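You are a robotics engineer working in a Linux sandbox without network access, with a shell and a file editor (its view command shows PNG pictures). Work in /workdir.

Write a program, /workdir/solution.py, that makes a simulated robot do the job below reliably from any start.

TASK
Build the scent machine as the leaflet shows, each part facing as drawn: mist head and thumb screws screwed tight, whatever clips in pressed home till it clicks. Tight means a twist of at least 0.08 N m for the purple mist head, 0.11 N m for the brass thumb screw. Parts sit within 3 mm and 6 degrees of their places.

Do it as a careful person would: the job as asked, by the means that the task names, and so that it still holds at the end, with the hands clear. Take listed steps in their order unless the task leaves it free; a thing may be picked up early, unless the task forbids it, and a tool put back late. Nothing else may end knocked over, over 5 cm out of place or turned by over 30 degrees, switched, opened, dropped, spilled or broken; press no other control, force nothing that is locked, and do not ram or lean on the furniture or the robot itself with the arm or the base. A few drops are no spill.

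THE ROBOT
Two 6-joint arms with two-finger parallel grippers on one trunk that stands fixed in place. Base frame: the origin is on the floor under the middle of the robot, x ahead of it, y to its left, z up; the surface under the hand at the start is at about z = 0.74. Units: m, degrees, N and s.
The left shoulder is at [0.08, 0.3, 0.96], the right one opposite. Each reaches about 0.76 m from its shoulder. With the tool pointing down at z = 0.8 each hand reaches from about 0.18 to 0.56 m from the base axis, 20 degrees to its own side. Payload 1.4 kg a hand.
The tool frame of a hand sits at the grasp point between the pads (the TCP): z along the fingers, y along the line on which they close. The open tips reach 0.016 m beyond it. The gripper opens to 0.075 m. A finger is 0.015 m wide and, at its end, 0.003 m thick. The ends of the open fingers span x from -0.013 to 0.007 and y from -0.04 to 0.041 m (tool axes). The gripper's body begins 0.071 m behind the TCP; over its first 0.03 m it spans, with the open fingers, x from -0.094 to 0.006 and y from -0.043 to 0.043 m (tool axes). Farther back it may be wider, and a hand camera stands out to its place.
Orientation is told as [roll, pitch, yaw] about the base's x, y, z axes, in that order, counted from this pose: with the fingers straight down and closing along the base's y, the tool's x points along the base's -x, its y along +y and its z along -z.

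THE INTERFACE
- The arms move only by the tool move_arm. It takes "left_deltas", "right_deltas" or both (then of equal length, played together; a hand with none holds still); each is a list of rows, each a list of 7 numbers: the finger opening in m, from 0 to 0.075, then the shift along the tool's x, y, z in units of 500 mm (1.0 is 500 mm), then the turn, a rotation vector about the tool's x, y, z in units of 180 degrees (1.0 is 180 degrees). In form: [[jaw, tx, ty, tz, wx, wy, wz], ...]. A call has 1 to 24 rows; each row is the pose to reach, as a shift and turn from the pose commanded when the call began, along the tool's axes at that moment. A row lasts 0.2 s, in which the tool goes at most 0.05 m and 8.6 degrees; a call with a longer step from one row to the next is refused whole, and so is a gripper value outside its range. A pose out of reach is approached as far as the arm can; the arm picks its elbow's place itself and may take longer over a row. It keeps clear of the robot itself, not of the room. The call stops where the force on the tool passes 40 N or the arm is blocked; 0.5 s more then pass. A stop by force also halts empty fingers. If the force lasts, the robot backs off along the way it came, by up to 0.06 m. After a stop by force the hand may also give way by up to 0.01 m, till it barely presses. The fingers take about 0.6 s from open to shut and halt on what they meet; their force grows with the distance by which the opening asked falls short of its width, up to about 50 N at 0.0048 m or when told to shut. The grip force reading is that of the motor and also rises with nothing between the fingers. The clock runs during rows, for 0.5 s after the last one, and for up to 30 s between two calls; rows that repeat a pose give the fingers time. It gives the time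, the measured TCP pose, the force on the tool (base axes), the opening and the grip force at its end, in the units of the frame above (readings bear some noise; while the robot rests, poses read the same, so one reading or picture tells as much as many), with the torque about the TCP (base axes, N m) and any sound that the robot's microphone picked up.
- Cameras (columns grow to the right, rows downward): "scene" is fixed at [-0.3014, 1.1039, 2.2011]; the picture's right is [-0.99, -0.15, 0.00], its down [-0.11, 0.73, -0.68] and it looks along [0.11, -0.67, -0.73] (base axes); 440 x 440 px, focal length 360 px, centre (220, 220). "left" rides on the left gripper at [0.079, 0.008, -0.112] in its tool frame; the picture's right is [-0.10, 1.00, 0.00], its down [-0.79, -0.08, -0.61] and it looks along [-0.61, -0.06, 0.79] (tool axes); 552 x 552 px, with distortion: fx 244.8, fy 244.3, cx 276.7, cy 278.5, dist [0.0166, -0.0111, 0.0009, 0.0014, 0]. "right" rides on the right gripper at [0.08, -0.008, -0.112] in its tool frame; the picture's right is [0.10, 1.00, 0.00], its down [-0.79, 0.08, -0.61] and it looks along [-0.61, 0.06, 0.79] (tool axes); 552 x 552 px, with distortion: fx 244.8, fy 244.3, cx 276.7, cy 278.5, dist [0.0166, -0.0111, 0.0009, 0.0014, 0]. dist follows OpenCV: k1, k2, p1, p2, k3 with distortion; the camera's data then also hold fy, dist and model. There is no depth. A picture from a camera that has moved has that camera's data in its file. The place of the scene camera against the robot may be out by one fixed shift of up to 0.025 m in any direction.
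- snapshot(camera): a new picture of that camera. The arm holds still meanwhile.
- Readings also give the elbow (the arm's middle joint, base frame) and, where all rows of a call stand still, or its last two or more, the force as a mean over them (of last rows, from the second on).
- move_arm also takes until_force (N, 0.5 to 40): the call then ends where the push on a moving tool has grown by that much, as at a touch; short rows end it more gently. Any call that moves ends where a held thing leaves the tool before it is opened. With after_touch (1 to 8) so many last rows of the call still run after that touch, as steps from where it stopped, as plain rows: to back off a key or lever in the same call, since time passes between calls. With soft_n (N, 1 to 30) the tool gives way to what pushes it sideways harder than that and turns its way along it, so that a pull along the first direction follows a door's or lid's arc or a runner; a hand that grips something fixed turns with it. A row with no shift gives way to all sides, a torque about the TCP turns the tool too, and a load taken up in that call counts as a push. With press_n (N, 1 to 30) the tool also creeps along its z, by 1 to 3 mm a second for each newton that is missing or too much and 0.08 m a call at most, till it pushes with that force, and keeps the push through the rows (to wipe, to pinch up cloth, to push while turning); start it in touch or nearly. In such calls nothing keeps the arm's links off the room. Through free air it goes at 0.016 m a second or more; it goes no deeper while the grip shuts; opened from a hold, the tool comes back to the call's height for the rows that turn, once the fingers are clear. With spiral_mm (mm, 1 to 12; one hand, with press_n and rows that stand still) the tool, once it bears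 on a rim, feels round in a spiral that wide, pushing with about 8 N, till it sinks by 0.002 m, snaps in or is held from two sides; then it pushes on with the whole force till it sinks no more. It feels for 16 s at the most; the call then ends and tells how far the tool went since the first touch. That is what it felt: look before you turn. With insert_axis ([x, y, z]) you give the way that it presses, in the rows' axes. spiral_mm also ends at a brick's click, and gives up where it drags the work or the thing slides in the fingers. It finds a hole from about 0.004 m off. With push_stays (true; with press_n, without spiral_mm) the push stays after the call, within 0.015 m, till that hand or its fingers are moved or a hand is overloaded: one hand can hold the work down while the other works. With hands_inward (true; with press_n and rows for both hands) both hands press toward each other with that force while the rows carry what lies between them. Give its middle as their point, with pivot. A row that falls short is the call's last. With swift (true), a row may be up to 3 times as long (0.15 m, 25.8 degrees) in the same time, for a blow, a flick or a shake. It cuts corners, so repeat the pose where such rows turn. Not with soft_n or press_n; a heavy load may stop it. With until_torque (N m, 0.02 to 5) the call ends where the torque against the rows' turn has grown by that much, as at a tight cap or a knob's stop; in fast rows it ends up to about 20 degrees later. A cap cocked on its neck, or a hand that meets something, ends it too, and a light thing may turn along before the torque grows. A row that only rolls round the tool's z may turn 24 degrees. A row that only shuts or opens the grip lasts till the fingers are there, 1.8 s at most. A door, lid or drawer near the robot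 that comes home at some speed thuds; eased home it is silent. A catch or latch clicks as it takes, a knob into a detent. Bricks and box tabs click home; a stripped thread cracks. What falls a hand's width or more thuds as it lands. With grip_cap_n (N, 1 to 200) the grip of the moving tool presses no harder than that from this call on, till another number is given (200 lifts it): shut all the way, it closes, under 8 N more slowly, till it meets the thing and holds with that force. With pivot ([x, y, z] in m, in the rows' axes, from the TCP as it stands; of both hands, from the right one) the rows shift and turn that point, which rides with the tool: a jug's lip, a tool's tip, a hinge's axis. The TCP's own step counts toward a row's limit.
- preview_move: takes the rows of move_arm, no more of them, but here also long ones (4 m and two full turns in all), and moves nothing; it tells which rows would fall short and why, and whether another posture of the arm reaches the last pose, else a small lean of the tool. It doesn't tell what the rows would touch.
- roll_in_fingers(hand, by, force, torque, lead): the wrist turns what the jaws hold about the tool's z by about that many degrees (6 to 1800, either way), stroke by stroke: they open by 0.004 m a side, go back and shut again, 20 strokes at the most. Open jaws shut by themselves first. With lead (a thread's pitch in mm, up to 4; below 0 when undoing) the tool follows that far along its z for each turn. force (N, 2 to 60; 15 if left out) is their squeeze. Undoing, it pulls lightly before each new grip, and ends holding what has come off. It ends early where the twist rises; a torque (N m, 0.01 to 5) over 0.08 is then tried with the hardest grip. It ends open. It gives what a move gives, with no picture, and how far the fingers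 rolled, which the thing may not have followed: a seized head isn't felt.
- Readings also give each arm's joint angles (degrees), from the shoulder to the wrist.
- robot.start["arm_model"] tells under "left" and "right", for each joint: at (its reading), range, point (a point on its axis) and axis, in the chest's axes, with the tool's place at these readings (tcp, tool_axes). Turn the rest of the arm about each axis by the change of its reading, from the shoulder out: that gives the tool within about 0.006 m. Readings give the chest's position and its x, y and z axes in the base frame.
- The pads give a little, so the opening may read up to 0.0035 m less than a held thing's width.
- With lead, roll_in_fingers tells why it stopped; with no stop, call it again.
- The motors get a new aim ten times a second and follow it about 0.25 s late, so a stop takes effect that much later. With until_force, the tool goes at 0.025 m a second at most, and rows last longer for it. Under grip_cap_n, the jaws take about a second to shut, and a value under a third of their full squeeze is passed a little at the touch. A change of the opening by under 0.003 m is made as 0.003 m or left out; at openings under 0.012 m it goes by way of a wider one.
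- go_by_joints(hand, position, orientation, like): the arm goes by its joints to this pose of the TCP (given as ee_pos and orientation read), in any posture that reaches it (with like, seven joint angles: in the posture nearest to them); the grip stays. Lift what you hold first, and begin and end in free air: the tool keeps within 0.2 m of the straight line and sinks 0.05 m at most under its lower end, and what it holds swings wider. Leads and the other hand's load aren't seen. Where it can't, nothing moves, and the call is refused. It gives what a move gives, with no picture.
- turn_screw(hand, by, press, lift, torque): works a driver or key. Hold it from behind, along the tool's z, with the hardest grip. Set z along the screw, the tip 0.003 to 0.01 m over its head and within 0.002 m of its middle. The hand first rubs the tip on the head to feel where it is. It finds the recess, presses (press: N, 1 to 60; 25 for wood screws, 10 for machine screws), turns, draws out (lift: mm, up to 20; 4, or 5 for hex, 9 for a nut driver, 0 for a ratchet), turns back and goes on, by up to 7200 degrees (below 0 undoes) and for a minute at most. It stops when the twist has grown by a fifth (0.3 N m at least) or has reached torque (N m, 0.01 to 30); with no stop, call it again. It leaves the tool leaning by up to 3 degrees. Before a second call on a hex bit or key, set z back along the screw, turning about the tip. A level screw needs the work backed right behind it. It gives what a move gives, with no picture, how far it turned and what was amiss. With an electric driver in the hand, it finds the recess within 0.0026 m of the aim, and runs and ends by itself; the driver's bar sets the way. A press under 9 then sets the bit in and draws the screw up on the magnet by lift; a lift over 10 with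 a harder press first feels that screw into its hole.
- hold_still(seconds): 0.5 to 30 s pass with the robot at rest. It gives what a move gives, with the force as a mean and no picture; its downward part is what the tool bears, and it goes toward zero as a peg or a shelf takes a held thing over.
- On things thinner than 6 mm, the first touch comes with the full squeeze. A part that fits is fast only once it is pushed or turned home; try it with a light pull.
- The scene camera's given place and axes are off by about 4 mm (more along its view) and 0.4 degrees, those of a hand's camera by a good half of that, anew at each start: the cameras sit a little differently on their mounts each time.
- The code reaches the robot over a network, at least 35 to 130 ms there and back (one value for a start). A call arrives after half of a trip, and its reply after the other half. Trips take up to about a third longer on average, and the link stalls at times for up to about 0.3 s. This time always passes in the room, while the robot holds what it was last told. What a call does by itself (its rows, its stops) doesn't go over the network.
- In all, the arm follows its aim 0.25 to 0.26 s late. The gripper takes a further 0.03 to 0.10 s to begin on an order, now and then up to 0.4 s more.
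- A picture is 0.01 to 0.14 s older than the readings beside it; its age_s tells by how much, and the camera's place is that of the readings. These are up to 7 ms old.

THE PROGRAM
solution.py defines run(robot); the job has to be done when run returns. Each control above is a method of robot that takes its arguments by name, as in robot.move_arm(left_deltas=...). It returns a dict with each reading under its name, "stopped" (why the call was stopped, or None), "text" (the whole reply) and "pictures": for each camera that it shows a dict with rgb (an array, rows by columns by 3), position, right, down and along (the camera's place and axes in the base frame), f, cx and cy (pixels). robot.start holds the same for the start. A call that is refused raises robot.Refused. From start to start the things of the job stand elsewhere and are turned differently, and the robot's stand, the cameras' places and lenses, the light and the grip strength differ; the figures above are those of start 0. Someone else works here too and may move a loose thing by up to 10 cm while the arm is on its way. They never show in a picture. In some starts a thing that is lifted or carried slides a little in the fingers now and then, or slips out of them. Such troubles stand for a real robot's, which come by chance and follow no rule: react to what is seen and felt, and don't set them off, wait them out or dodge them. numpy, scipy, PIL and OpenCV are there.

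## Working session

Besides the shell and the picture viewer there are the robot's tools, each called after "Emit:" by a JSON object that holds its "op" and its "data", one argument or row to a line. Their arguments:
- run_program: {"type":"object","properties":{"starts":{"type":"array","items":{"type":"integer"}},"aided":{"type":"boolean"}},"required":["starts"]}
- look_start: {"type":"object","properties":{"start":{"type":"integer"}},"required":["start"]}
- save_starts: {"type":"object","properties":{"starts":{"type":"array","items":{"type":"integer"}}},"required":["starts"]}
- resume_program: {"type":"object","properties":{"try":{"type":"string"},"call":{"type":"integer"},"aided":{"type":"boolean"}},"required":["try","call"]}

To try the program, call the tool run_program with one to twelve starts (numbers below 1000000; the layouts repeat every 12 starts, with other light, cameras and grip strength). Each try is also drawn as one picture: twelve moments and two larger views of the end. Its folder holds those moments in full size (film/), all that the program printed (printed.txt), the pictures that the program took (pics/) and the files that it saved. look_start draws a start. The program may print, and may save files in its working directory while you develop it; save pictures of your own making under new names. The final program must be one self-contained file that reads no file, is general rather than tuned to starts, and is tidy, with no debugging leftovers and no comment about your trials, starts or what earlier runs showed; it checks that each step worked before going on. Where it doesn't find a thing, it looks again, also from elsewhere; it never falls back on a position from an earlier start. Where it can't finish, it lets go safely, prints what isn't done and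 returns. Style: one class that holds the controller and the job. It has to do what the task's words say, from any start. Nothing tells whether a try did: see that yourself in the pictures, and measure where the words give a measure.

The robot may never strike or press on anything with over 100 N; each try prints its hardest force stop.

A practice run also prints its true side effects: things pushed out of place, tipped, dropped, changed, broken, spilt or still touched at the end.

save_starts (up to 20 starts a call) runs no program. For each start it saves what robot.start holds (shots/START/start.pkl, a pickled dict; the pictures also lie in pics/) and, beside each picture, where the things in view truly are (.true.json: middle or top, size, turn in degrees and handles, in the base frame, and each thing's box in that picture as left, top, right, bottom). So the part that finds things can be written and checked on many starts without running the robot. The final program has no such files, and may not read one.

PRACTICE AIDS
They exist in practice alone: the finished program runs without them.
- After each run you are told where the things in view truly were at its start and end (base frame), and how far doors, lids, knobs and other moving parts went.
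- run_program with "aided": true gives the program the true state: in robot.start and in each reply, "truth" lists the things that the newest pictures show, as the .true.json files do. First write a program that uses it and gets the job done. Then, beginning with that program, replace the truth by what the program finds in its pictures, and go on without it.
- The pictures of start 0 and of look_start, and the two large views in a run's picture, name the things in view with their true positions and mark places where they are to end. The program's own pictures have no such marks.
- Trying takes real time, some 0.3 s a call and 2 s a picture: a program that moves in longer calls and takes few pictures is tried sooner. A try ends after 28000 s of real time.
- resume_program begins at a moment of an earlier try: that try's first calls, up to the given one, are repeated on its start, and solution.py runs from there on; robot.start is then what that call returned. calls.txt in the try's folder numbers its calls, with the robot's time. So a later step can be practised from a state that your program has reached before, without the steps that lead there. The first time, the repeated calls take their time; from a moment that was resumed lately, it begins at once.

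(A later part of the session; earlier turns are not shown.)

```bash
cd /workdir; cat src/f_grasp.py src/m_class.py src/o_move.py src/b_shapes.py
```

```text
# ---------------------------------------------------------------- the leaflet, and ways to hold its parts


def step_of(kind, x, y, z, rim, rest=0.0, drop=0.0, tip=0.0, clips=False, pushes=0, twist=0.0, thread=0.0):
    """A part's place on the chassis, and its fastening: a clip, or a thread of so many degrees and that twist in N m.

    rim, rest and drop are heights above that place: where the part first meets its seat, where
    it lies till it is fastened, and from where it may be let go. A part that has a snug pocket
    is tipped by that angle to find it. One that clips is pushed so many times while it is still
    held, and only then left to the fingertips.
    """
    return SimpleNamespace(kind=kind, place=at(x, y, z), rim=rim, rest=rest, drop=drop, tip=tip, clips=clips,
                           pushes=pushes, twist=twist, thread=thread)


STEPS = [step_of("cell", -74.9, y, 23.2, 12.5, 6, 5.5, tip=5, clips=True) for y in (-38.25, 38.25, -12.75, 12.75)] + [
    step_of("card", 66, -20, 27, 8.5, 4.5, 3, tip=6, clips=True, pushes=2),
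    step_of("strap", -75, 0, 35.5, 7, 1.5, clips=True, pushes=2),
    step_of("filter", -8, -46, 24, 12, drop=3, tip=6),
    step_of("fan", -8, -22, 24, 12, drop=3, tip=6),
    step_of("bottle", 68, 25, 27, 12, tip=7),
    step_of("pump", -12, 18, 29, 12, tip=8),
    step_of("tube", 68, 25, 35, 38.5, drop=12),
    step_of("bridge", 5, 18, 54, 7, 1, clips=True, pushes=2),
    step_of("mist head", 68, 25, 64, 18.5, 6, 6, twist=0.08, thread=720),
    step_of("cover", 0, 0, 3, 86, tip=3),
    *(step_of("screw", x, y, 79, 13, 4, 7, twist=0.11, thread=2185) for x, y in SCREW_POSTS),
    step_of("wheel", 45, -47, 87, 8, 2.5, 2, clips=True, pushes=4),
    step_of("nozzle", 68, 25, 89, 8.5, 5.5, 1, clips=True, pushes=4),
]
ALL_ROUND = np.arange(0, 360, 10)
ROUND, HALF_TURN = about("z", ALL_ROUND), about("z", [0, 180])
OVER = about("x", [0, 180])
EITHER_WAY = (HALF_TURN[:, None] @ OVER).reshape(-1, 4, 4)
# The turns by which a part may be taken for itself.
SYMMETRY = {kind: ROUND for kind in ("pump", "tube", "mist head", "screw", "wheel", "nozzle")} | {
    "cell": about("x", ALL_ROUND), "strap": HALF_TURN, "filter": EITHER_WAY,
    "fan": np.r_[EITHER_WAY, EITHER_WAY @ about("y", 90)],
    "bottle": ROUND[::9], "bridge": HALF_TURN, "card": ROUND[:1], "cover": ROUND[:1], "chassis": ROUND[:1]}
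# Parts whose top the cameras cannot tell from their other sides, and the turns that they miss.
LOOK_ALIKE = {"strap": OVER, "wheel": OVER, "filter": OVER, "fan": SYMMETRY["fan"]}
# Where a part may be pinched: the closing axis, the width, the point between the pads, and a price.
PINCHES = {
    "cell": [("y", 14.5, (x, 0, 0), abs(x) / 8) for x in (-14, 0, 14)] + [("x", 49.5, (0, 0, 0), 1.5)],
    "card": [("x", 50, (0, 0, z), 0) for z in (-10, 1, 12)] + [("z", 38, (x, 0, 0), 0.5) for x in (-16, 0, 16)],
    "strap": [("x", 16, (0, y, 1), abs(y) / 30) for y in (-25, 0, 25)] + [("z", 10, (0, y, 0), 1) for y in (-25, 25)],
    "fan": [("y", 12, (0, 0, 13), 0), ("x", 40, (0, 0, 12), 0.2), ("x", 40, (0, 0, -12), 0.2)],
    "filter": [("y", 8, (0, 0, 13), 0), ("x", 40, (0, 0, 12), 0.2), ("x", 40, (0, 0, -12), 0.2)],
    "bottle": [("y", 35, (0, 0, 3), 0), ("y", 35, (0, 0, -12), 0.5), ("y", 17.5, (0, 0, 18), 1.5)],
    "pump": [("y", 27, (0, 0, 8), 0), ("y", 27, (0, 0, -14), 0.5), ("z", 50, (0, 0, 0), 2)],
    "tube": [("y", 14, (0, 0, 19.5), 0), ("y", 5.6, (0, 0, 0), 1), ("y", 5.6, (0, 0, -14), 1.2)],
    "bridge": [("y", 14, (x, 0, 0), abs(x) / 30) for x in (-14, 0, 14)]
              + [("z", 14, (x, 0, 0), 0.3) for x in (-16, 0, 16)] + [("x", 50, (0, 0, 0), 0.5)],
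    "mist head": [("y", 30, (0, 0, 2), 0), ("y", 30, (0, 0, -13), 0.3), ("z", 47.4, (0, 0, 0), 2)],
    "screw": [("y", 20, (0, 0, 7), 0), ("y", 4.8, (0, 0, -6), 1), ("z", 11, (0, 7, 6.5), 1.5)],
    "wheel": [("y", 22, (0, 0, 1), 0), ("z", 14, (0, 6, 0), 1)],
    "nozzle": [("y", 22, (0, 0, -3), 0)],
    "cover": [("y", 14.7, (-2, -5, 88), 0), ("x", 59, (-2, -5, 88), 0.5)],
    "chassis": [],
}
KNURLS = {"mist head": (15, 30, 30), "screw": (20, 20, 200)}  # for screwing: the TCP's height, the width, the grip
APPROACH = 28.0  # the last stretch to a part runs along the fingers
SIGHT_LINE = np.linspace([79, 0, -112 - APPROACH], [0, 0, 8], 16)[:-2]  # from the camera, before that stretch
ASIDE = 110.0  # how far to their own sides the hands wait before and after they meet
HANDOVER_PRICE = 3.0
RELAY_PRICE = 2.0
STUBBY = "wheel", "nozzle"  # best taken from straight above, and passed on by way of the table
FAINT = "bottle", "tube", "mist head"  # their outlines tell little about their distance
ELBOW_ROOM = 24.0  # parts nearer than this to where the chassis is to stand are set aside first
FOOT = skin([box(230, 135, 0, 0.1, None)], 20)  # points under the chassis
EMPTY = 1.5  # fingers that shut closer than this hold nothing
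PAD = -1.5  # the middle of the pads in the tool's x


@lru_cache
def grasps_of(kind):
    """The ways to pinch a part: tool poses in the part's axes, with their widths and prices."""
    frames = [(at(*point) @ {"x": about("z", 90), "y": np.eye(4), "z": about("x", 90)}[axis], width, price)
              for axis, width, point, price in PINCHES[kind]]
    if kind == "chassis":
        # Off its middle, the chassis swings in the fingers unless they close toward that middle.
        frames = [(at(x, y, z) @ about("z", np.degrees(np.arctan2(y, x)) + skew), width,
                   np.hypot(x, y) / 100 * (2 + abs(skew - 90) / 7))
                  for x, y, z, width in ((22, 18, 36, 12), (-34, 48, 60, 13), (45, -47, 58, 12))
                  for skew in range(0, 180, 15)]
    poses, widths, prices = [], [], []
    for frame, width, price in frames:
        for depth, extra in ((2, 0), (7, 0.1), (11, 0.4), (13, 1.2)):
            T = (frame @ about("y", ALL_ROUND)[:, None] @ HALF_TURN @ at(-PAD, 0, -depth)).reshape(-1, 4, 4)
            near, far = hand_points(width + 3)
            T = T[depth_in(SHAPES[kind], apply(T, near[::2])).max(1) < -0.5]
            T = T[depth_in(SHAPES[kind], apply(T, far[far[:, 2] > -70][::2])).max(1) < -1.5]
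            poses, widths, prices = poses + list(T), widths + [width] * len(T), prices + [price + extra] * len(T)
    return SimpleNamespace(poses=np.array(poses), widths=np.array(widths), prices=np.array(prices))


@lru_cache
def meeting_poses(hand):
    """Poses over the middle of the table in which a hand may hold something out to the other one."""
    *pose, spin = (a.ravel() for a in np.meshgrid((400, 460, 520), (-50, 0, 50), (150, 190, 230), np.arange(-150, -20, 20),
                                                  np.arange(15, 110, 15), np.arange(0, 360, 15)))
    return hand_pose(hand, *pose) @ about("z", spin)


def way_to_meet(hand, T, count):
    """So many poses on the way by which a hand leaves a meeting at T: back along the fingers, then to its own side."""
    return np.array([at(y=SIDE[hand] * y) @ T @ at(z=-APPROACH - 12) for y in np.linspace(0, ASIDE, count)])


def beside_chassis(T, part):
    """The gap between a part and the chassis at each pose."""
    return (np.abs(apply(inv(T) @ part.T, part.shape.corners)[..., :2]) - [115, 67.5]).max(-1).min(-1)
# ---------------------------------------------------------------- the controller and the job


# Poses for a first look, as x, y (to the hand's own side), z, yaw and pitch.
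OVERVIEW = [(370, 470, 220, 10, 20), (470, 380, 200, 75, 10), (545, 320, 190, 0, 25), (380, 290, 235, 0, 15),
            (450, 280, 200, -75, 10), (500, 90, 200, -15, 22), (370, 120, 215, -25, 12), (420, 110, 170, -70, 30)]
WHOLE_TABLE = [(x, y) for x in (375, 505, 635) for y in np.arange(-585, 600, 130)]
HEADROOM = 55  # kept free on the way, for parts that lie where they are not expected


def hand_pose(hand, x, y, z, yaw, pitch):
    return at(x, SIDE[hand] * y, z) @ about("z", SIDE[hand] * yaw) @ about("y", -pitch) @ DOWN


def parking_pose(hand):
    return hand_pose(hand, 220, 430, 260, 20, 0)


def thing_of(kind):
    """T is a thing's pose, if known, place its pose on the chassis once it is in, and tries where it was reached for."""
    return SimpleNamespace(kind=kind, shape=SHAPES[kind], turns=SYMMETRY.get(kind), T=None, place=None, tries=[],
                           misfits=0, turned=0.0)


class Trouble(Exception):
    """A step did not work out."""


MISHAPS = Trouble, ArithmeticError, LookupError, ValueError  # the others come from pictures that make no sense


class ScentMachineBuilder:
    """Finds the parts with the hand cameras and puts the machine together."""

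    def __init__(self, robot):
        self.robot, self.reading = robot, robot.start
        self.rng = np.random.default_rng(0)
        self.errors = {hand: np.zeros(18) for hand in SIDE}
        self.drift = {hand: np.eye(4) for hand in SIDE}  # what the last picture showed beyond the errors
        self.sag = {hand: np.zeros(6) for hand in SIDE}  # how far the joints give under a heavy load
        self.gain = {hand: np.ones(3) for hand in SIDE}
        self.aim = {hand: self.read_pose(hand) for hand in SIDE}  # the pose last commanded
        self.jaw = {hand: JAW_OPEN for hand in SIDE}
        self.mount = {}
        for hand in SIDE:
            picture = robot.start["pictures"][hand]
            camera = at(*(1000 * np.array(picture["position"]) - [0, 0, TABLE_HEIGHT]))
            axes = np.array([picture["right"], picture["down"], picture["along"]])
            camera[:3, :3] = Rotation.from_matrix(axes.T).as_matrix()
            self.mount[hand] = inv(self.aim[hand]) @ camera
        self.held, self.parked, self.together = dict.fromkeys(SIDE), dict.fromkeys(SIDE, False), False
        self.large = {kind: thing_of(kind) for kind in ("chassis", "cover", "fittings tray", "parts tray", "leaflet")}
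        self.parts = [thing_of(step.kind) for step in STEPS if step.kind != "cover"]
        self.chassis, self.cover = self.large["chassis"], self.large["cover"]
        self.chassis.place, self.stand = np.eye(4), np.eye(4)
        self.marks = []  # the things by which the cameras find their places
        self.table, self.last_room, self.machine_known, self.clicks = None, (None, None), True, 0

    # ------------------------------------------------------------ readings

    def read_pose(self, hand):
        T = at(*(1000 * np.array(self.reading[hand + "_ee_pos"]) - [0, 0, TABLE_HEIGHT]))
        T[:3, :3] = Rotation.from_euler("xyz", self.reading[hand + "_orientation"], degrees=True).as_matrix()
        return T @ DOWN

    def joints(self, hand):
        return inverse(hand, self.read_pose(hand))[0]

    def tool(self, hand):
        return self.drift[hand] @ true_pose(hand, self.errors[hand], self.joints(hand))

    def opening(self, hand):
        return 1000 * self.reading[hand + "_gripper_width"]

    # ------------------------------------------------------------ moving

    def reach(self, hand, T):
        """The joint readings that bring the tool to T, and the room left to the limits."""
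        return joints_for(hand, self.errors[hand], inv(self.drift[hand]) @ T)

    def command(self, hand, T, give=0.0):
        """The pose to ask for so that the tool gets to T, or as near as it can, where the joints give that much."""
        return forward(hand, nearest_joints(hand, forward(hand, self.reach(hand, T)[0] + self.sag[hand] + give)))

    def trail(self, hand):
        """By how much each joint falls short of its command."""
        return inverse(hand, self.aim[hand])[0] - self.joints(hand)

    def took(self, hand, pose):
        """Notes a command that the robot has carried out, and any click that it heard meanwhile."""
        self.aim[hand] = self.read_pose(hand) if "pose is now the measured" in self.reading["text"] else pose
        self.clicks += any(sound in self.reading["text"].partition("heard")[2] for sound in ("snap", "click"))

    def go_to(self, hand, pose):
        """Commands a pose outright, by the joints; tells whether the robot took it."""
        try:
            self.reading = self.robot.go_by_joints(
                hand=hand, position=((pose[:3, 3] + [0, 0, TABLE_HEIGHT]) / 1000).tolist(),
                orientation=Rotation.from_matrix((pose @ DOWN)[:3, :3]).as_euler("xyz", degrees=True).tolist(),
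                like=list(self.reading[hand + "_joint angles"]))
        except self.robot.Refused:
            return False
        self.took(hand, pose)
        return True

    def relax(self, hand, sink=0.0):
        """Takes the command, which a push leaves unknown, back to where the tool is, unless the other hand is too near."""
        for lift in (-sink, 2, 8):
            q = nearest_joints(hand, at(z=lift) @ self.read_pose(hand)) + self.sag[hand]
            if self.go_to(hand, forward(hand, nearest_joints(hand, forward(hand, q)))):
                return

    def send(self, hand, poses, **options):
        """One call of move_arm through these commanded poses, or as near them as the arm gets."""
        poses = forward(hand, nearest_joints(hand, poses))
        steps = step_between(np.eye(4), inv(self.aim[hand]) @ poses)
        rows = np.c_[np.full(len(steps), self.jaw[hand] / 1000), steps[:, :3] / 500, steps[:, 3:] / 180]
        try:
            self.reading = self.robot.move_arm(**{hand + "_deltas": rows.tolist()}, **options)
        except self.robot.Refused as refusal:
            raise Trouble("a move of the %s hand was refused (%s)" % (hand, refusal))
        self.took(hand, poses[-1])

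    def play(self, hand, poses, jaw=None, slack=1.0, **options):
        """Runs through commanded poses, one a row; slack tells how much more than usual the tool may trail them."""
        self.jaw[hand] = self.jaw[hand] if jaw is None else min(jaw, JAW_OPEN)
        poses = np.r_[stepped(self.aim[hand], poses[0], 48, 8)[:-1], poses]
        for k in range(0, len(poses), 24):
            self.send(hand, poses[k:k + 24], **options)
            behind = np.max(apart(self.aim[hand], self.read_pose(hand)) / np.array([45, 10])) - self.sag[hand].any() / 2
            if self.reading["stopped"] or "out of reach" in self.reading["text"] or behind > slack:
                self.note("behind", apart(self.aim[hand], self.read_pose(hand)), self.joints(hand), self.trail(hand))  #DBG
                raise Trouble("the %s hand did not get through its move (%s)" % (hand, self.reading["stopped"]))

    def lean(self, hand, poses, forces, point):
        """Takes the tool through these poses while a point, given in its axes, bears down with these forces."""
        poses = self.command(hand, poses, np.outer(forces, joint_give(hand, self.joints(hand), point)))
        self.play(hand, np.r_[stepped(self.aim[hand], poses[0], 10, 3), poses[1:]], slack=1 + np.max(forces) / 5)

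    def slide(self, hand, T, step=8.0, jaw=None, **options):
        """Moves the tool straight to T, by so many mm a row."""
        self.play(hand, stepped(self.aim[hand], self.command(hand, T), step, min(step / 2, 7)), jaw, **options)

    def set_jaw(self, hand, jaw, **options):
        self.play(hand, np.array([self.aim[hand]] * 2), jaw, **options)

    def room(self, *left_out):
        """The relief of all known things but these, widened by several radii."""
        things = self.others(*left_out, *self.held.values())
        key = [thing.T.tobytes() for thing in things]
        if key != self.last_room[0]:
            relief = relief_of(things)
            self.last_room = key, {radius: widened(relief, radius) for radius in (1, 3, 5, 6, 8, 12)}
        return self.last_room[1]

    def moving_points(self, hand):
        """Points on the gripper and on what it holds, in the tool's axes."""
        near, far = hand_points(max(self.opening(hand), self.jaw[hand]))
        part = self.held[hand]
        return np.r_[near[::5], far, apply(part.grip, hull_points(part.kind)) if part else near[:0]]

    def travel(self, hand, T, jaw=None):
        """Takes the tool to T by the lowest way that clears everything on the table."""
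        if not self.parked[OTHER[hand]] and not self.together:
            self.park(OTHER[hand])
        self.jaw[hand] = self.jaw[hand] if jaw is None else min(jaw, JAW_OPEN)
        self.drift[hand], self.parked[hand] = np.eye(4), False
        if self.held[hand]:
            self.held[hand].views = []
        relief, points = np.maximum(self.room()[12], HEADROOM), self.moving_points(hand)
        start, goal = self.aim[hand], self.command(hand, T)
        line = forward(hand, np.linspace(inverse(hand, start)[0], inverse(hand, goal)[0], 50))

        def lifted(poses, level):
            q = nearest_joints(hand, at(z=np.maximum(level - poses[..., 2, 3], 0)) @ poses)
            return q, forward(hand, q)

        def clearance(q):
            return gap_over(relief, apply(true_pose(hand, self.errors[hand], q - self.sag[hand]), points))

        for level in np.arange(line[:, 2, 3].min(), 400, 15):
            q, cruise = lifted(line, level)
            if clearance(q).min() > 18 + 15 * self.sag[hand].any():
                break
        else:
            raise Trouble("there is no free way for the %s hand" % hand)
        pace = (28, 5) if self.held[hand] else (45, 7.3)
        up, down = (lifted(end, np.linspace(end[2, 3], level, 20))[1] for end in (start, goal))
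        legs = np.r_[start[None], up], np.r_[up[-1:], cruise], np.r_[down[::-1], goal[None]]
        rows = [thinned(leg, *pace) for leg in legs if np.max(apart(leg[0], leg)) > 0.01]
        self.play(hand, np.concatenate([np.r_[leg, leg[-1:]] for leg in rows] + [goal[None]]))

    def park(self, hand):
        """Takes a hand out of the way, beside the table."""
        self.parked[OTHER[hand]], other = True, self.parked[OTHER[hand]]
        try:
            self.travel(hand, parking_pose(hand))
        finally:
            self.parked[OTHER[hand]] = other
        self.parked[hand] = True

    def viewpoint(self, hand, point, taken, distance, part):
        """A hand's pose for a close look at a point, from another side than the views taken; None if there is none."""
        yaw, pitch, far = (a.ravel() for a in np.meshgrid(np.arange(0, 360, 15), (0, 15, 30, 42), (1, 1.2, 1.5)))
        T = at(*point) @ about("z", yaw) @ about("y", -pitch) @ DOWN
        T = T @ at(*-apply(self.mount[hand], np.outer(far * distance, unit(np.array([0, -0.42, 1])))).T)
        q, spare = joints_for(hand, self.errors[hand], T)
        eyes = (T @ self.mount[hand])[:, :3, 3]
        cost = (3 * far + np.abs(pitch - 28) / 40 + np.abs(q - self.joints(hand)).max(1) / 150
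                + 0.3 * np.maximum(8 - spare, 0) + 0.3 * self.rng.random(len(T)))
        for view in taken:
            cost += 5 * np.maximum(unit(eyes - point) @ unit(view.T[:3, 3] - point) - 0.6, 0)
        for thing in self.others(part):
            run = cast(thing.shape, apply(inv(thing.T), eyes), unit(point - eyes) @ thing.T[:3, :3])[0]
            cost += 4 * (run < norm(point - eyes, axis=1) - 12)
        relief = np.maximum(self.room()[12], HEADROOM)
        clear = gap_over(relief, apply(T, np.concatenate(hand_points(JAW_OPEN, 2)))) > 22
        cost[~clear | (spare < 2)] = np.inf
        return T[cost.argmin()] if np.isfinite(cost.min()) else None

    def view_from(self, hand):
        view = self.snap(hand)
        self.mask_fingers(view)
        return view

    def look(self, hand, part):
        """A view of a part from where the hand is, corrected by the machine if that is near, or by the landmarks."""
        view, base = self.view_from(hand), self.base()
        self.drift[hand] = self.anchor(view) @ self.drift[hand]
        if part and part.kind not in HEAVY and beside_chassis(self.chassis.T, part) < ELBOW_ROOM:
            seen = self.sight(base, view, base.T, 5)
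            self.note("by machine", seen.support, step_between(base.T, seen.T))  #DBG
            if seen.support > 0.55:
                self.drift[hand], view.T = (base.T @ inv(seen.T) @ T for T in (self.drift[hand], view.T))
        return view

    def look_at(self, point, taken=(), distance=160.0, part=None):
        """A list of one close view of a point, or an empty one where no hand gets there."""
        for hand in sorted(SIDE, key=lambda hand: -SIDE[hand] * point[1]):
            T = self.viewpoint(hand, point, taken, distance, part)
            if T is not None:
                self.travel(hand, T, JAW_OPEN)
                return [self.look(hand, part)]
        return []
# ---------------------------------------------------------------- the kit and the gripper

DECK, TRAY_FLOOR = 16.0, 6.0
SCREW_POSTS = (-34, 48), (96, -48)


def chassis_pieces():
    pieces = [box(230, 135, 0, 3, "grey"), box(217, 122, 3, DECK, "grey"),
              pocket(patch(37, 37, DECK, "grey", 68, 25), 13), pocket(disc(28, DECK, "grey", -12, 18), 13),
              pocket(patch(41, 13, DECK, "grey", -8, -22), 13), pocket(patch(41, 9, DECK, "grey", -8, -46), 13),
              pocket(patch(51, 3.4, DECK, None, 66, -20), 8),
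              cylinder(12, DECK, 73, "grey", 45, -47), cylinder(6, 73, 88, "grey", 45, -47),
              cylinder(12, DECK, 46, "grey", 22, 18), cylinder(6, 46, 53.3, "grey", 22, 18)]
    for x, y in SCREW_POSTS:
        pieces += [cylinder(13, DECK, 76, "grey", x, y), disc(5.3, 76, None, x, y)]
    for s in (-1, 1):
        pieces += [box(2.8, 97.5, DECK, 28.5, "black", -75 + 27.4 * s),
                   cylinder(8.5, DECK, 29.5, "black", -75, 53.5 * s), cylinder(6, 29.5, 37.6, "black", -75, 53.5 * s)]
        pieces += [box(5.7, width, DECK, 23.3, "black", -75 + 19 * s, y)
                   for y, width in ((-47.4, 2.7), (-25.5, 9.8), (0, 9.8), (25.5, 9.8), (47.4, 2.7))]
    return pieces


def tray_pieces(fittings):
    pieces = [box(260, 280, 0, 6, "grey")]
    for s in (-1, 1):
        pieces += [box(260, 3.5, 6, 10, "grey", 0, 138.25 * s), box(3.5, 273, 6, 10, "grey", 128.25 * s)]
    if not fittings:
        return pieces + [box(66, 122, 6, 11, "grey", -83, -70)] + [
            pocket(patch(52.4, 10.3, 11, "grey", -83, y), 2) for y in (-115, -85, -55, -25)]
    for x, length, width, top, slot in ((-85, 56, 26, 18, (41.5, 13.5)), (0, 56, 22, 18, (41.5, 9.5)),
                                        (85, 64, 18, 17, (51.5, 3.9))):
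        pieces += [box(length, width, 6, top, "grey", x, -100), pocket(patch(*slot, top, None, x, -100), 10)]
    return pieces + [box(80, 24, 6, 20, "grey", 50, -30), disc(6, 20, None, 24, -30), disc(6, 20, None, 76, -30),
                     box(26, 26, 6, 46, "grey", 0, 100), disc(7, 46, None, 0, 100)]


def cover_pieces():
    holes = [(6.3, x, y) for x, y in SCREW_POSTS] + [(8, 45, -47), (12.8, 68, 25)]
    return [box(224, 129, 0, 77, "white"), box(59, 14.7, 77, 96, "wood", -2, -5)] + [
        disc(d, 77, None, x, y) for d, x, y in holes]


UPRIGHT = about("x", 90)  # stands flat pieces on edge, their upper faces toward -y
SHAPES = {
    "parts tray": solid(tray_pieces(False), 3),
    "fittings tray": solid(tray_pieces(True), 3),
    "chassis": solid(chassis_pieces(), 2),
    "cover": solid(cover_pieces(), 2),
    "leaflet": solid([prism(rectangle(-210, 210, -96.5, -93, 0), rectangle(-210, 210, 38, 41.5, 265), "white")], 4),
    "strap": solid([box(16, 120, -5, 5, "red")] + [cylinder(6.4, -5.1, 5.1, None, 0, y) for y in (-53.5, 53.5)]),
    "cell": solid(placed(about("y", 90), [cylinder(14.5, -25, 9, "blue"), cylinder(14.5, 9, 24.2, "white")])),
    "mist head": solid([cylinder(29.6, -23.7, 11.7, "purple"), cylinder(9.6, 11.7, 23.7, "purple"),
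                        cylinder(19, -23.8, -23, None)]),
    "card": solid(placed(UPRIGHT, [box(50, 38, -1.2, 1.2, "green"), box(14, 10.2, 1.2, 9, "black", -13, 1.8),
                                   patch(10.2, 10.2, 1.25, "black", 9.1, 5.7)]
                         + [box(2.7, 7.9, -1.3, 1.3, "gold", x, -15) for x in range(-20, 21, 5)])),
    "bridge": solid([box(50, 14, -7, 7, "orange")] + [cylinder(7, -7.1, -6.3, None, x) for x in (-17, 17)]),
    "bottle": solid([box(35, 35, -22.5, 12.5, "brown"), cylinder(17.5, 12.5, 23, "brown"), disc(8.5, 23, "brown")]),
    "filter": solid([box(40, 8, -20, 20, "yellow"), box(33, 8.2, -16.5, 16.5, "white")]),
    "screw": solid([cylinder(4.8, -12, 1, "brass"), cylinder(20, 1, 12, "brass")]),
    "wheel": solid([cylinder(22, -7, 7, "black")]),
    "pump": solid([cylinder(27, -25, 0, None), cylinder(27, 0, 17, "white"), cylinder(6, 17, 25, "white")]),
    "tube": solid([cylinder(5.6, -23.5, 15, "white"), cylinder(14, 15, 23.5, "white")]),
    "fan": solid(placed(UPRIGHT, [box(40, 40, -6, 6, "black"), cylinder(13.6, -6.1, 6.1, "pale")])),
    "nozzle": solid([cylinder(22, -9.5, 1.5, None), cylinder(22, 1.5, 9.5, "white", top=10), disc(5, 9.5, "black")]),
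}
# The ways in which each part can rest square on a flat top, the usual one first.
RESTING = {kind: about("x", [0, 90]) for kind in ("bottle", "pump", "nozzle", "filter", "fan", "wheel")} | {
    "strap": about("y", [0, 90]), "cell": about("y", [0, 90, 270]), "card": about("x", [90, 270, 0]),
    "bridge": about("x", [0]), "mist head": about("x", [90, 0, 180]), "screw": about("x", [0, 90, 180]),
    "tube": about("x", [0, 90, 180])}
COVER_TO_TRAY = at(y=-69)  # the kit comes with the cover on the back half of the parts tray
LANDMARKS = ("chassis", "parts tray", "fittings tray")
HEAVY = "chassis", "cover"

# Sections through a finger, from the tip back: z, the span in x, and the span in y beyond half the opening.
FINGER = [(16, -4.5, 6.1, 0, 2.7), (5.6, -15.7, 5.7, 0.25, 5), (-8.4, -27.9, 4.9, 0.9, 8),
          (-28.4, -46.4, 5.2, 2.4, 16), (-50.4, -77.2, 4.9, 3.5, 25.4), (-58, -98, 5, 3.5, 28), (-72, -98, 5, 0, 28)]


def finger_pieces(jaw, sections=len(FINGER)):
    pieces = []
    for s in (-1, 1):
        rings = np.array([rectangle(x0, x1, *sorted((s * (jaw / 2 + y0), s * (jaw / 2 + y1))), z)
                          for z, x0, x1, y0, y1 in FINGER[:sections]])
        pieces += [prism(rings[0] - [0, 0, 0.9], rings[0], None)]
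        pieces += [prism(back, front, None, rims=False) for front, back in zip(rings, rings[1:])]
    return pieces


HAND_BODY = [box(102, 88, -104, -70, None, -44), cylinder(70, -205, -104, None, -44),
             box(80, 30, -150, -122, None, 30), *placed(at(79, 0, -112) @ about("y", -37.7), [box(26, 44, -26, 2, None)])]
ONE_FINGER, BODY = solid(finger_pieces(0)[len(FINGER):], 20), solid(HAND_BODY, 20)
JAW_OPEN = 75.0
```

```bash
cd /workdir; cat src/d_search.py | sed -n 1,300p
```

```text
TABLE_COLOUR = np.array([112.0, 138.0, 117.0])
# Each colour after white balance on the table: hue (None: neutral), its tolerance, ranges of saturation and value.
COLOURS = {
    None: (0, 0, 2, 2, 9, 9),
    "table": (131, 40, 0.11, 0.34, 0.2, 0.9),
    "grey": (None, 0, -1, 0.27, 0.15, 0.8),
    "white": (None, 0, -1, 0.2, 0.52, 9),
    "pale": (None, 0, -1, 0.27, 0.28, 9),
    "black": (None, 0, -1, 0.4, 0.001, 0.27),
    "blue": (222, 18, 0.5, 2, 0.15, 9),
    "red": (356, 11, 0.5, 2, 0.2, 9),
    "green": (138, 22, 0.42, 2, 0.12, 9),
    "gold": (70, 35, 0.4, 2, 0.2, 9),
    "yellow": (53, 6, 0.55, 2, 0.35, 9),
    "brass": (43, 9, 0.55, 2, 0.2, 9),
    "orange": (21, 9, 0.72, 2, 0.42, 9),
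    "brown": (20, 12, 0.35, 2, 0.2, 0.55),
    "wood": (30, 14, 0.3, 9, 0.2, 9),
    "purple": (275, 20, 0.4, 2, 0.15, 9),
}
COLOUR_INDEX = {name: k for k, name in enumerate(COLOURS)}
CONFUSED = {"brass": ["brass", "yellow", "gold"], "brown": ["brown", "orange", "wood"]}
SURE, LIKELY, POSSIBLE = 1.0, 0.6, 0.45  # merits of a fit
INNER, OUTER = 64, 48  # template points within and just around an outline


@lru_cache
def colour_table():
    """How well each RGB value, cut to 6 bits a channel, fits each colour."""
    rgb = (np.indices((64, 64, 64)).reshape(3, -1, 1).transpose(1, 2, 0) + 0.5) / 64
    h, s, v = cv2.cvtColor(rgb.astype("f4"), cv2.COLOR_RGB2HSV)[:, 0].T

    def ramp(x):
        return np.clip(x + 0.5, 0, 1)

    red, green, blue = rgb[:, 0].T
    neutral = ramp((0.1 - (green - (red + blue) / 2) / np.maximum(v, 0.3)) / 0.06)
    fits = []
    for name, (hue, wide, s0, s1, v0, v1) in COLOURS.items():
        soft = 0.9 if name in ("white", "black") else 0.35
        fits.append((neutral if hue is None else ramp((wide - np.abs((h - hue + 180) % 360 - 180)) / (wide / 2 + 1)))
                    * ramp((s - s0) / (0.04 + 0.2 * abs(s0))) * ramp((s1 - s) / (0.04 + 0.2 * s1))
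                    * ramp(np.log(v / v0) / soft) * ramp(np.log(v1 / v) / soft))
    return np.stack(fits, 1).astype("f4")


def table_gain(rgb):
    """The channel gains that give the table its usual colour, or None where too little of it shows."""
    pixels = cv2.blur(rgb[:330], (5, 5))[::4, ::4].reshape(-1, 3) + 1.0
    tint = np.log(pixels[:, ::2] / pixels[:, 1:2]) - np.log(TABLE_COLOUR[::2] / TABLE_COLOUR[1])
    fits = (np.abs(tint.mean(1)) < 0.1) & (np.abs(tint).max(1) < 0.22) & (pixels[:, 1] > 70)
    if fits.sum() < 1200:
        return None
    fits &= norm(tint - np.median(tint[fits], 0), axis=1) < 0.07
    return TABLE_COLOUR / np.median(pixels[fits], 0) if fits.sum() > 600 else None


def make_view(picture, gain, T):
    """An undistorted, white-balanced picture with the pose of its camera."""
    K = np.array([[picture["f"], 0, picture["cx"]], [0, picture["fy"], picture["cy"]], [0, 0, 1]])
    size = picture["rgb"].shape[1], int(0.635 * len(picture["rgb"]))  # the gripper's body fills the rest
    lens = cv2.initUndistortRectifyMap(K, np.array(picture["dist"]), None, K, size, cv2.CV_32FC2)[0]
    image = cv2.remap((picture["rgb"] * gain).astype("f4"), lens, None, cv2.INTER_CUBIC)
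    image = cv2.GaussianBlur(image, (0, 0), 0.5)
    bits = np.clip(cv2.GaussianBlur(image, (0, 0), 0.5) / 4, 0, 63).astype("i4")
    free = np.zeros(size[::-1], "u1")
    free[6:-6, 6:-6] = 1
    return SimpleNamespace(image=(64 * image).astype("i2"), codes=bits[..., 0] << 12 | bits[..., 1] << 6 | bits[..., 2],
                           free=free, T=T, focal=K[[0, 1], [0, 1]], centre=K[:2, 2], screens=())


def outline_mask(view, pieces, T, margin):
    """The pixels that some pieces cover, widened by a margin."""
    mask = np.zeros_like(view.free)
    for piece in pieces:
        corners = piece.corners.reshape(-1, 3)
        pixels, depth = project(view, apply(T, corners))
        if depth.min() < 15 < depth.max():
            pixels, depth = project(view, apply(T, np.linspace(corners[:, None], corners, 20).reshape(-1, 3)))
        if depth.max() > 15:
            cv2.fillConvexPoly(mask, cv2.convexHull(np.round(pixels[depth > 15]).astype("i4")), 1)
    return cv2.dilate(mask, np.ones((2 * margin + 1,) * 2))


def without(view, things, colours=COLOURS):
    """A copy of a view in which the pieces of these things that have these colours are blotted out."""
    free = view.free.copy()
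    for thing in things:
        free[outline_mask(view, [p for p in thing.shape.pieces if p.colour in colours], thing.T, 2) > 0] = 0
    return SimpleNamespace(**dict(vars(view), free=free))


@lru_cache
def directions(count=160):
    """Unit vectors spread evenly over the sphere."""
    z, a = 1 - (2 * np.arange(count) + 1) / count, np.arange(count) * np.pi * (3 - 5 ** 0.5)
    return np.c_[np.sqrt(1 - z * z) * np.cos(a), np.sqrt(1 - z * z) * np.sin(a), z]


def templates(shape):
    """For each viewing direction: points within the solid's outline and just around it, with their colours."""
    if shape.templates is None:
        colours = np.array([COLOUR_INDEX[p.colour] for p in shape.pieces])
        pitch, points, labels = 0.7 + shape.radius / 45, [], []
        for d in directions():
            axes = np.linalg.svd(d[None])[2][1:]
            flat = shape.corners @ axes.T
            a, b = np.meshgrid(*(np.arange(lo - 3 * pitch, hi + 3 * pitch, pitch)
                                 for lo, hi in zip(flat.min(0), flat.max(0))))
            origins = np.c_[a.ravel(), b.ravel()] @ axes + d * shape.radius
            run, piece = cast(shape, origins, -d + 0 * origins)
            hit = np.isfinite(run)
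            gap, (row, column) = distance_transform_edt(~hit.reshape(a.shape), return_indices=True)
            nearest = (row * a.shape[1] + column).ravel()
            usable = colours[piece[nearest]] > 0
            usable |= ~usable.any()
            weights = (hit & usable) * np.where(colours[piece] == COLOUR_INDEX["pale"], 4, 1)
            sets = np.repeat(np.arange(len(hit)), weights), np.flatnonzero(~hit & (gap.ravel() < 2.9))
            k = np.concatenate([s[np.linspace(0, len(s) - 1, n).astype(int)] for s, n in zip(sets, (INNER, OUTER))])
            points.append(origins[k] - d * run[nearest[k], None])
            labels.append(colours[piece[nearest[k]]])
        shape.templates = np.array(points), np.array(labels)
    return shape.templates


def main_colour(shape):
    return next(piece.colour for piece in shape.pieces if piece.colour not in (None, "grey"))


def colour_middle(shape):
    points, labels = templates(shape)
    return points[:, :INNER][labels[:, :INNER] == COLOUR_INDEX[main_colour(shape)]].mean(0)


def likeness(views, shape, T, others=None):
    """How well a solid at each pose explains the colours: 1 if they fill its outline and end there."""
    points, labels = templates(shape)
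    total, weights = 0.0, 0.05
    for view in views:
        toward = np.einsum("nij,ni->nj", T[:, :3, :3], view.T[:3, 3] - T[:, :3, 3])
        k = (toward @ directions().T).argmax(1)
        world = apply(T, points[k])
        flat = pixel_index(view.free, project(view, world)[0])
        clear = view.free.take(flat)
        if others is not None:
            clear = in_sight(view, world.reshape(-1, 3), others).reshape(flat.shape)
        fits = colour_table().take(view.codes.take(flat) * len(COLOURS) + labels[k]) * clear
        inner, outer = clear[:, :INNER].sum(1), clear[:, INNER:].sum(1)
        weight = inner / INNER * 200 / np.maximum(norm(toward, axis=1), 150)
        total += weight * (fits[:, :INNER].sum(1) / (inner + 2) - fits[:, INNER:].sum(1) / (outer + 2))
        weights += weight
    return total / weights


def climb(score, T, cov, rng, rounds=8, tries=40):
    """Improves each pose by random trials that narrow from round to round; gives poses and scores."""
    for scale in np.geomspace(1, 0.2, rounds):
        steps = rng.multivariate_normal(np.zeros(6), cov * scale ** 2, (len(T), tries))
        steps[:, 0] = 0
        scores = score(nudged(T[:, None], steps).reshape(-1, 4, 4)).reshape(len(T), tries)
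        best = np.take_along_axis(steps, np.argsort(-scores)[:, :4, None], 1)
        T = nudged(T, np.average(best, 1, [4, 2, 1, 1]))
    return T, score(T)


def lined_up(view, shape, T, cov, others, rng):
    """Some poses, drawn about T with this covariance, at which a solid's edges run along edges in the picture."""
    def score(poses):
        return maps.take(ways * view.free.size + pixel_index(view.free, project(view, apply(poses, points))[0])).mean(1)

    i = visible_edges(view, shape, T, others)[0]
    if len(i) < 20:
        return T[None]
    i = rng.choice(i, 300)
    points = shape.points[i]
    along = np.subtract(*(project(view, apply(T, ends))[0] for ends in (points, points + shape.tangents[i])))
    ways = np.round(np.arctan2(along[:, 1], along[:, 0]) / (np.pi / 8)).astype(int) % 8
    dy, dx = np.gradient(view.image.astype("f4") / 64, axis=(0, 1))
    maps = []
    for angle in np.arange(8) * np.pi / 8:
        across, along = (norm(dy * np.cos(a) - dx * np.sin(a), axis=2) for a in (angle, angle + np.pi / 2))
        edges = cv2.dilate(np.clip((across - 2 * along - 1) / 5, 0, 1) * view.free, np.ones((3, 3)))
        maps.append(cv2.GaussianBlur(edges, (0, 0), 1.5))
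    maps = np.array(maps)
    poses = nudged(T, rng.multivariate_normal(np.zeros(6), cov, 3000))
    poses, scores = climb(score, poses[np.argsort(-score(poses))[:12]], cov / 12, rng, 5)
    return poses[np.argsort(-scores)[:2]]


def holes_side(views, T):
    """The turn about its length that brings the bridge's model at T to have its holes where the views show them."""
    turns, scores = about("x", [0, 90, 180, 270]), []
    spots = np.array([(x + dx, dy, -7) for x in (-17, 17, -7, 7) for dx in (-1.5, 1.5) for dy in (-1.5, 1.5)])
    for face in T @ turns:
        dark, weights = 0.2 + 0.05 * face[2, 2], 1.0
        for view in views:
            pixels = project(view, apply(face, spots))[0]
            facing = -face[:3, 2] @ unit(view.T[:3, 3] - face[:3, 3])
            if facing > 0.25 and pick_pixels(view.free, pixels).all():
                ends, middle = pick_pixels(view.image[..., 0], pixels).reshape(2, -1).mean(1)
                dark, weights = dark + 20 * facing * (1 - ends / middle), weights + 20 * facing
        scores.append(dark / weights)
    return turns[np.argmax(scores)]


def neck_side(views, T):
    """The turn about its body that brings the bottle's model at T to have its neck where the views show it."""
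    body, neck, _ = SHAPES["bottle"].pieces
    turns = at(z=-5) @ np.r_[about("x", [0, 90, 180, 270]), about("y", [90, 270])] @ at(z=5)
    points, scores = apply(T @ turns, skin([neck], 3)), 0.06 * (T @ turns)[:, 2, 2]
    for view in views:
        pixels = project(view, points)[0]
        beside = pick_pixels(view.free > outline_mask(view, [body], T, 1), pixels)
        scores += (beside * (colour_table()[pick_pixels(view.codes, pixels), COLOUR_INDEX["brown"]] - 0.5)).mean(1)
    return turns[scores.argmax()]


def spout_side(views, T):
    """The turn that stands the nozzle's upright model at T on its head, if near views show no spout on top."""
    spots, contrasts = apply(T, apply(about("z", np.arange(0, 360, 45)), np.array([[0.7, 0, 9.5], [3.9, 0, 9.5]]))), []
    for view in views:
        pixels, depth = project(view, spots)
        if T[2, 2] > 0.8 and depth.max() < 240 and pick_pixels(view.free, pixels).all():
            hole, ring = pick_pixels(view.image.sum(2), pixels).T
            contrasts.append(1 - hole.mean() / np.percentile(ring, 25))
    print("spout", np.round(contrasts, 2))  #DBG
    return at(z=-4) @ about("x", 180) @ at(z=4) if contrasts and max(contrasts) < 0.2 else np.eye(4)


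def pleats_way(views, T):
    """The turn about its face that brings the filter's model at T to have its pleats run as the views show them."""
    steps, score = np.arange(-13, 13, 0.8), 0.3 * (abs(T[2, 2]) - abs(T[2, 0]))
    for view in views:
        facing = T[:3, 1] @ unit(view.T[:3, 3] - T[:3, 3])
        face = np.stack(np.broadcast_arrays(steps[:, None], 4 * np.sign(facing), steps), -1)
        shades = pick_pixels(view.image[..., 2], project(view, apply(T, face))[0])
        across, along = (np.median(np.abs(np.diff(shades.mean(axis)))) for axis in (1, 0))
        score += facing ** 2 * (across - along) / (across + along + 20)
    return about("y", 90 * (score < 0))


def right_way_up(kind, views, T, up=(0, 0, 1)):
    """A part's pose, put right by its small features where its outline fits in several ways, else with its top up."""
    side = {"bridge": holes_side, "bottle": neck_side, "filter": pleats_way, "nozzle": spout_side}.get(kind)
    poses = (T @ side(views, T) if side else T) @ LOOK_ALIKE.get(kind, np.eye(4)[None])
    return poses[(poses[:, :3, 2] @ up).argmax()]


def dips_in(image, size):
    """By how much each pixel is darker than those around it, within that size, on all sides."""
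    slant = np.eye(int(0.35 * size) * 2 + 1)
    lines = np.ones((1, size)), np.ones((size, 1)), slant, slant[::-1]
    return np.min([cv2.morphologyEx(image, cv2.MORPH_CLOSE, line.astype("u1")) for line in lines], 0) - image


def signs_of(kind, view):
    """How much each pixel suggests a part: by its colour, the nozzle also by its hole and the fan by its hub."""
    colour, grey = main_colour(SHAPES[kind]), view.image.min(2).astype("f4") / 64
    fits = colour_table()[view.codes, COLOUR_INDEX[colour]]
    signs = cv2.blur(fits, (3, 3))
    if colour in ("white", "black"):
        signs -= cv2.medianBlur((255 * fits).astype("u1"), 61) / 255
    if kind == "nozzle":
        return 0.25 * signs + cv2.dilate(np.clip(dips_in(grey, 13) / 50, 0, 1), np.ones((5, 5)))
    if kind == "fan":
        return 0.3 * signs + 2 * cv2.blur(fits, (35, 35)) * np.clip(dips_in(-cv2.blur(grey, (5, 5)), 31) / 50, 0, 1)
    return signs


def calibrate(errors, sightings, mounts):
    """Fits the arms' errors and the landmarks' places to all sightings of landmarks; gives the errors."""
    marks = list({id(s.thing): s.thing for s in sightings}.values())
    usual = np.r_[[2.0] * 6, [0.5] * 3, 4, 4, 6, [0.8] * 3, [0.15] * 3]
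    stacks = []
    for k, hand in enumerate(SIDE):
        own = [s for s in sightings if s.hand == hand]
        if own:
            stacks.append((k, hand, np.array([s.q for s in own]), np.array([mounts[hand] @ s.seen for s in own]),
                           [[m is s.thing for m in marks].index(True) for s in own],
                           np.array([np.linalg.cholesky(inv(s.cov)).T for s in own])))

    def places(x):
        return at(*x[36:].reshape(-1, 3).T[:2]) @ about("z", x[38::3])

    def misfit(x):
        parts = [x[:36] / np.tile(usual, 2)]
        for k, hand, q, seen, index, weight in stacks:
            off = step_between(places(x)[index], true_pose(hand, x[18 * k:18 * k + 18], q) @ seen)
            off = np.einsum("nij,nj->ni", weight, off)
            parts.append((off / (1 + (off ** 2).sum(1, keepdims=True) / robust) ** 0.25).ravel())
        return np.concatenate(parts)

    robust = 25.0
    start = [[m.T[0, 3], m.T[1, 3], np.degrees(np.arctan2(m.T[1, 0], m.T[0, 0]))] for m in marks]
    x = least_squares(misfit, np.r_[errors["left"], errors["right"], np.ravel(start)], max_nfev=20).x
    for mark, T in zip(marks, places(x)):
        mark.T = T
    return {"left": x[:18], "right": x[18:36]}
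```

```bash
cd /workdir; cat dev/devrun.py; cat dev/lg.py; ls runs | tail -30; grep -h "TRUE card" runs/05*/log.txt runs/048*/log.txt 2>/dev/null | head -5; ls runs/051_start81 | head -20
```

```text
"""development wrapper: logs calls, records pictures, checkpoints"""
import os;os.environ['OMP_NUM_THREADS']='1';os.environ['OPENBLAS_NUM_THREADS']='1'
import sys,pickle,time,traceback,shutil,zlib;sys.path.insert(0,'/workdir/dev')
import main
from main import *
cv2.setNumThreads(1);main.print=lambda *a:None
np.set_printoptions(precision=2,suppress=True,linewidth=200,legacy='1.25')
def fmt(w): return ' '.join('%.2f'%x if isinstance(x,float) else str(x) for x in w).replace('array','')
class Spy:
    def __init__(s,robot,n=0):s.r=robot;s.n=n;s.start=robot.start;s.Refused=robot.Refused;s.log=open('log.txt','a',buffering=1);s.t0=time.time();s.truth=None;s.seen={}
    def __getattr__(s,k):
        def f(**a):
            s.n+=1;r=getattr(s.r,k)(**a)
            if r.get('truth'):
                s.truth=r['truth']
                for t in s.truth:s.seen[t['name'],tuple(np.round(np.array(t['centre'])*100))]=t
            if k!='snapshot':
                h=a.get('hand') or ('left' if 'left_deltas' in a else 'right')
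                extra=[l for l in r['text'].split('\n') if not l.startswith(('clock','left_','right_','chest')) and ('joints allow' not in l or 'reach' in l)]
                s.log.write('#%d t%.0f %s %s %s F%s w%.1f g%.0f %s\n'%(s.n,r['clock'],k,h[0],{x:(len(y) if 'deltas' in x else y) for x,y in a.items() if x not in('hand','insert_axis','position','orientation','like')},r[h+'_force'],r[h+'_gripper_width']*1e3,r[h+'_grip_force'],' | '.join(extra).replace('; the commanded pose is now the measured one','').replace('tool went since the first touch','went')))
            return r
        return f
class Dev(ScentMachineBuilder):
    def note(s,*w):s.robot.log.write('  '+fmt(w)+'\n')
    def snap(s,hand):
        v=super().snap(hand);v.n=s.robot.n;s.note('snap #%d'%v.n,hand);return v
    def picture(s,view,part,T,label):
        import off
        r=min(max(part.shape.radius*1.4,35),130);os.makedirs('c',exist_ok=True)
        cv2.imwrite('c/%04d_%s.png'%(view.n,label),off.crop(view,T[:3,3],r,[(part.shape,T)],300,'%d %s %s'%(view.n,label,part.kind),s.others(part)))
    def true(s,*kinds):
        from truth import short
        L=[(short(t['name']),np.array(t['centre'])*1e3-[0,0,740],t['yaw'],t['tilt']) for t in s.robot.truth or []]
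        C=[at(p[0],p[1],0)@about('z',y) for n,p,y,t in L if n=='chassis']
        for n,p,y,t in L:
            if n in kinds and (n!='cell' or p[2]>24 or len(kinds)>1):
                if C and n!='chassis' and norm(p[:2]-C[0][:2,3])<135:s.note('TRUE(ch)',n,apply(inv(C[0]),p[None])[0],'yaw %.0f tilt %.1f'%((y-step_between(np.eye(4),C[0])[5]+180)%360-180,t))
                elif n=='chassis' or not C:s.note('TRUE',n,p,'yaw %.0f tilt %.1f'%(y,t))
    def save(s,tag):
        d={k:v for k,v in vars(s).items() if k not in('robot','last_room','views') or k=='views' and tag=='stock'};d['reading']={k:v for k,v in s.reading.items() if k!='pictures'}
        A=[*s.large.values(),*s.parts];d['truth']=getattr(s.robot,'seen',None)
        for t in A:t.shape=None
        open('ck_%s.pkl'%tag,'wb').write(zlib.compress(pickle.dumps((s.robot.n,d)),1))
        for t in A:t.shape=SHAPES[t.kind]
        s.note('CHECKPOINT',tag,'call',s.robot.n,'clock %.0f real %.0f cpu %.0f'%(s.reading['clock'],time.time()-s.robot.t0,time.process_time()))
    def complete(s,step):
        k=[x is step for x in STEPS].index(True);s.save('s%d'%k);s.note('STEP',k,step.kind);super().complete(step);s.note('DONE',k,step.kind)
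    def go(s,first=0,last=99):
        try:
            if first<0:s.prepare()
            for step in STEPS[max(first,0):last]:s.complete(step)
            s.save('end');s.stand_clear()
        except Exception:s.note('EXC',traceback.format_exc()[-900:]);s.stand_clear()
def restore(path,robot=None):
    n,d=pickle.loads(zlib.decompress(open(path,'rb').read()));b=Dev.__new__(Dev);vars(b).update(d);b.last_room=(None,None)
    for t in [*b.large.values(),*b.parts]:
        t.shape=SHAPES[t.kind]
        vars(t).setdefault('turned',0.);vars(t).setdefault('touched',False);vars(t).setdefault('unseen',0)
    if robot:b.robot=Spy(robot,n)
    else:b.note=b.picture=lambda *w:None
    return b
"""lg.py run lo hi [regex to skip] : log lines of calls lo..hi, plain moves left out; tiles the crops of that span"""
import sys,glob,re,cv2,numpy as np
d=sorted(glob.glob('/workdir/runs/%s*'%sys.argv[1]))[-1];lo,hi=int(sys.argv[2]),int(sys.argv[3]);n=0
skip=sys.argv[4] if len(sys.argv)>4 else '^$'
for l in open(d+'/log.txt'):
    l=l.rstrip();m=re.match(r'#(\d+)|  snap #(\d+)',l)
    if m:n=int(m.group(1) or m.group(2))
    if not lo<=n<=hi or l.startswith('  snap') or re.search(skip,l):continue
    if re.match(r"#\d+ t\d+ (move_arm . \{'\w+': \d+\}|go_to.*|go_by_joints . \{\}) F\[[^]]*\] w[-\d.]+ g[-\d]+ *$",l):continue
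    l=re.sub(r"'?(left|right)_deltas'?: ",'n',l).replace("'",'').replace('move_arm ','').replace('stopped in row','row').replace('it sank and bears again, or is held from two sides','SANK')
    l=re.sub(r'(\d\.\d)\d+(?=[ \]])',r'\1',l) if '[' in l and not l.startswith('#') and not re.match(r'  (held|before|is_in|register|examine)',l) else l
    print(('' if l.startswith('#') else '%d'%n)+re.sub(r' +',' ',l)[:200])
F=[f for f in sorted(glob.glob(d+'/c/*.png')) if lo<=int(f.split('/')[-1][:4])<=hi][:18]
if F:
    ims=[cv2.imread(f) for f in F];c=min(len(ims),6)
    while len(ims)%c:ims.append(ims[0]*0)
    cv2.imwrite('/workdir/pics/m.png',np.vstack([np.hstack(ims[i:i+c]) for i in range(0,len(ims),c)]))
046_start59
047_start60
047_start61
047_start62
047_start63
047_start64
047_start65
047_start66
047_start67
047_start68
048_start69
048_start70
048_start71
048_start72
048_start73
048_start74
048_start76
048_start78
048_start80
049_start78
050_start70
051_start75
051_start77
051_start79
051_start81
051_start82
051_start83
051_start84
051_start85
051_start86
c
calls.txt
ck_s0.pkl
ck_s1.pkl
ck_s2.pkl
ck_s3.pkl
ck_s4.pkl
ck_stock.pkl
film
film.png
log.txt
pics
printed.txt
solution.py
```

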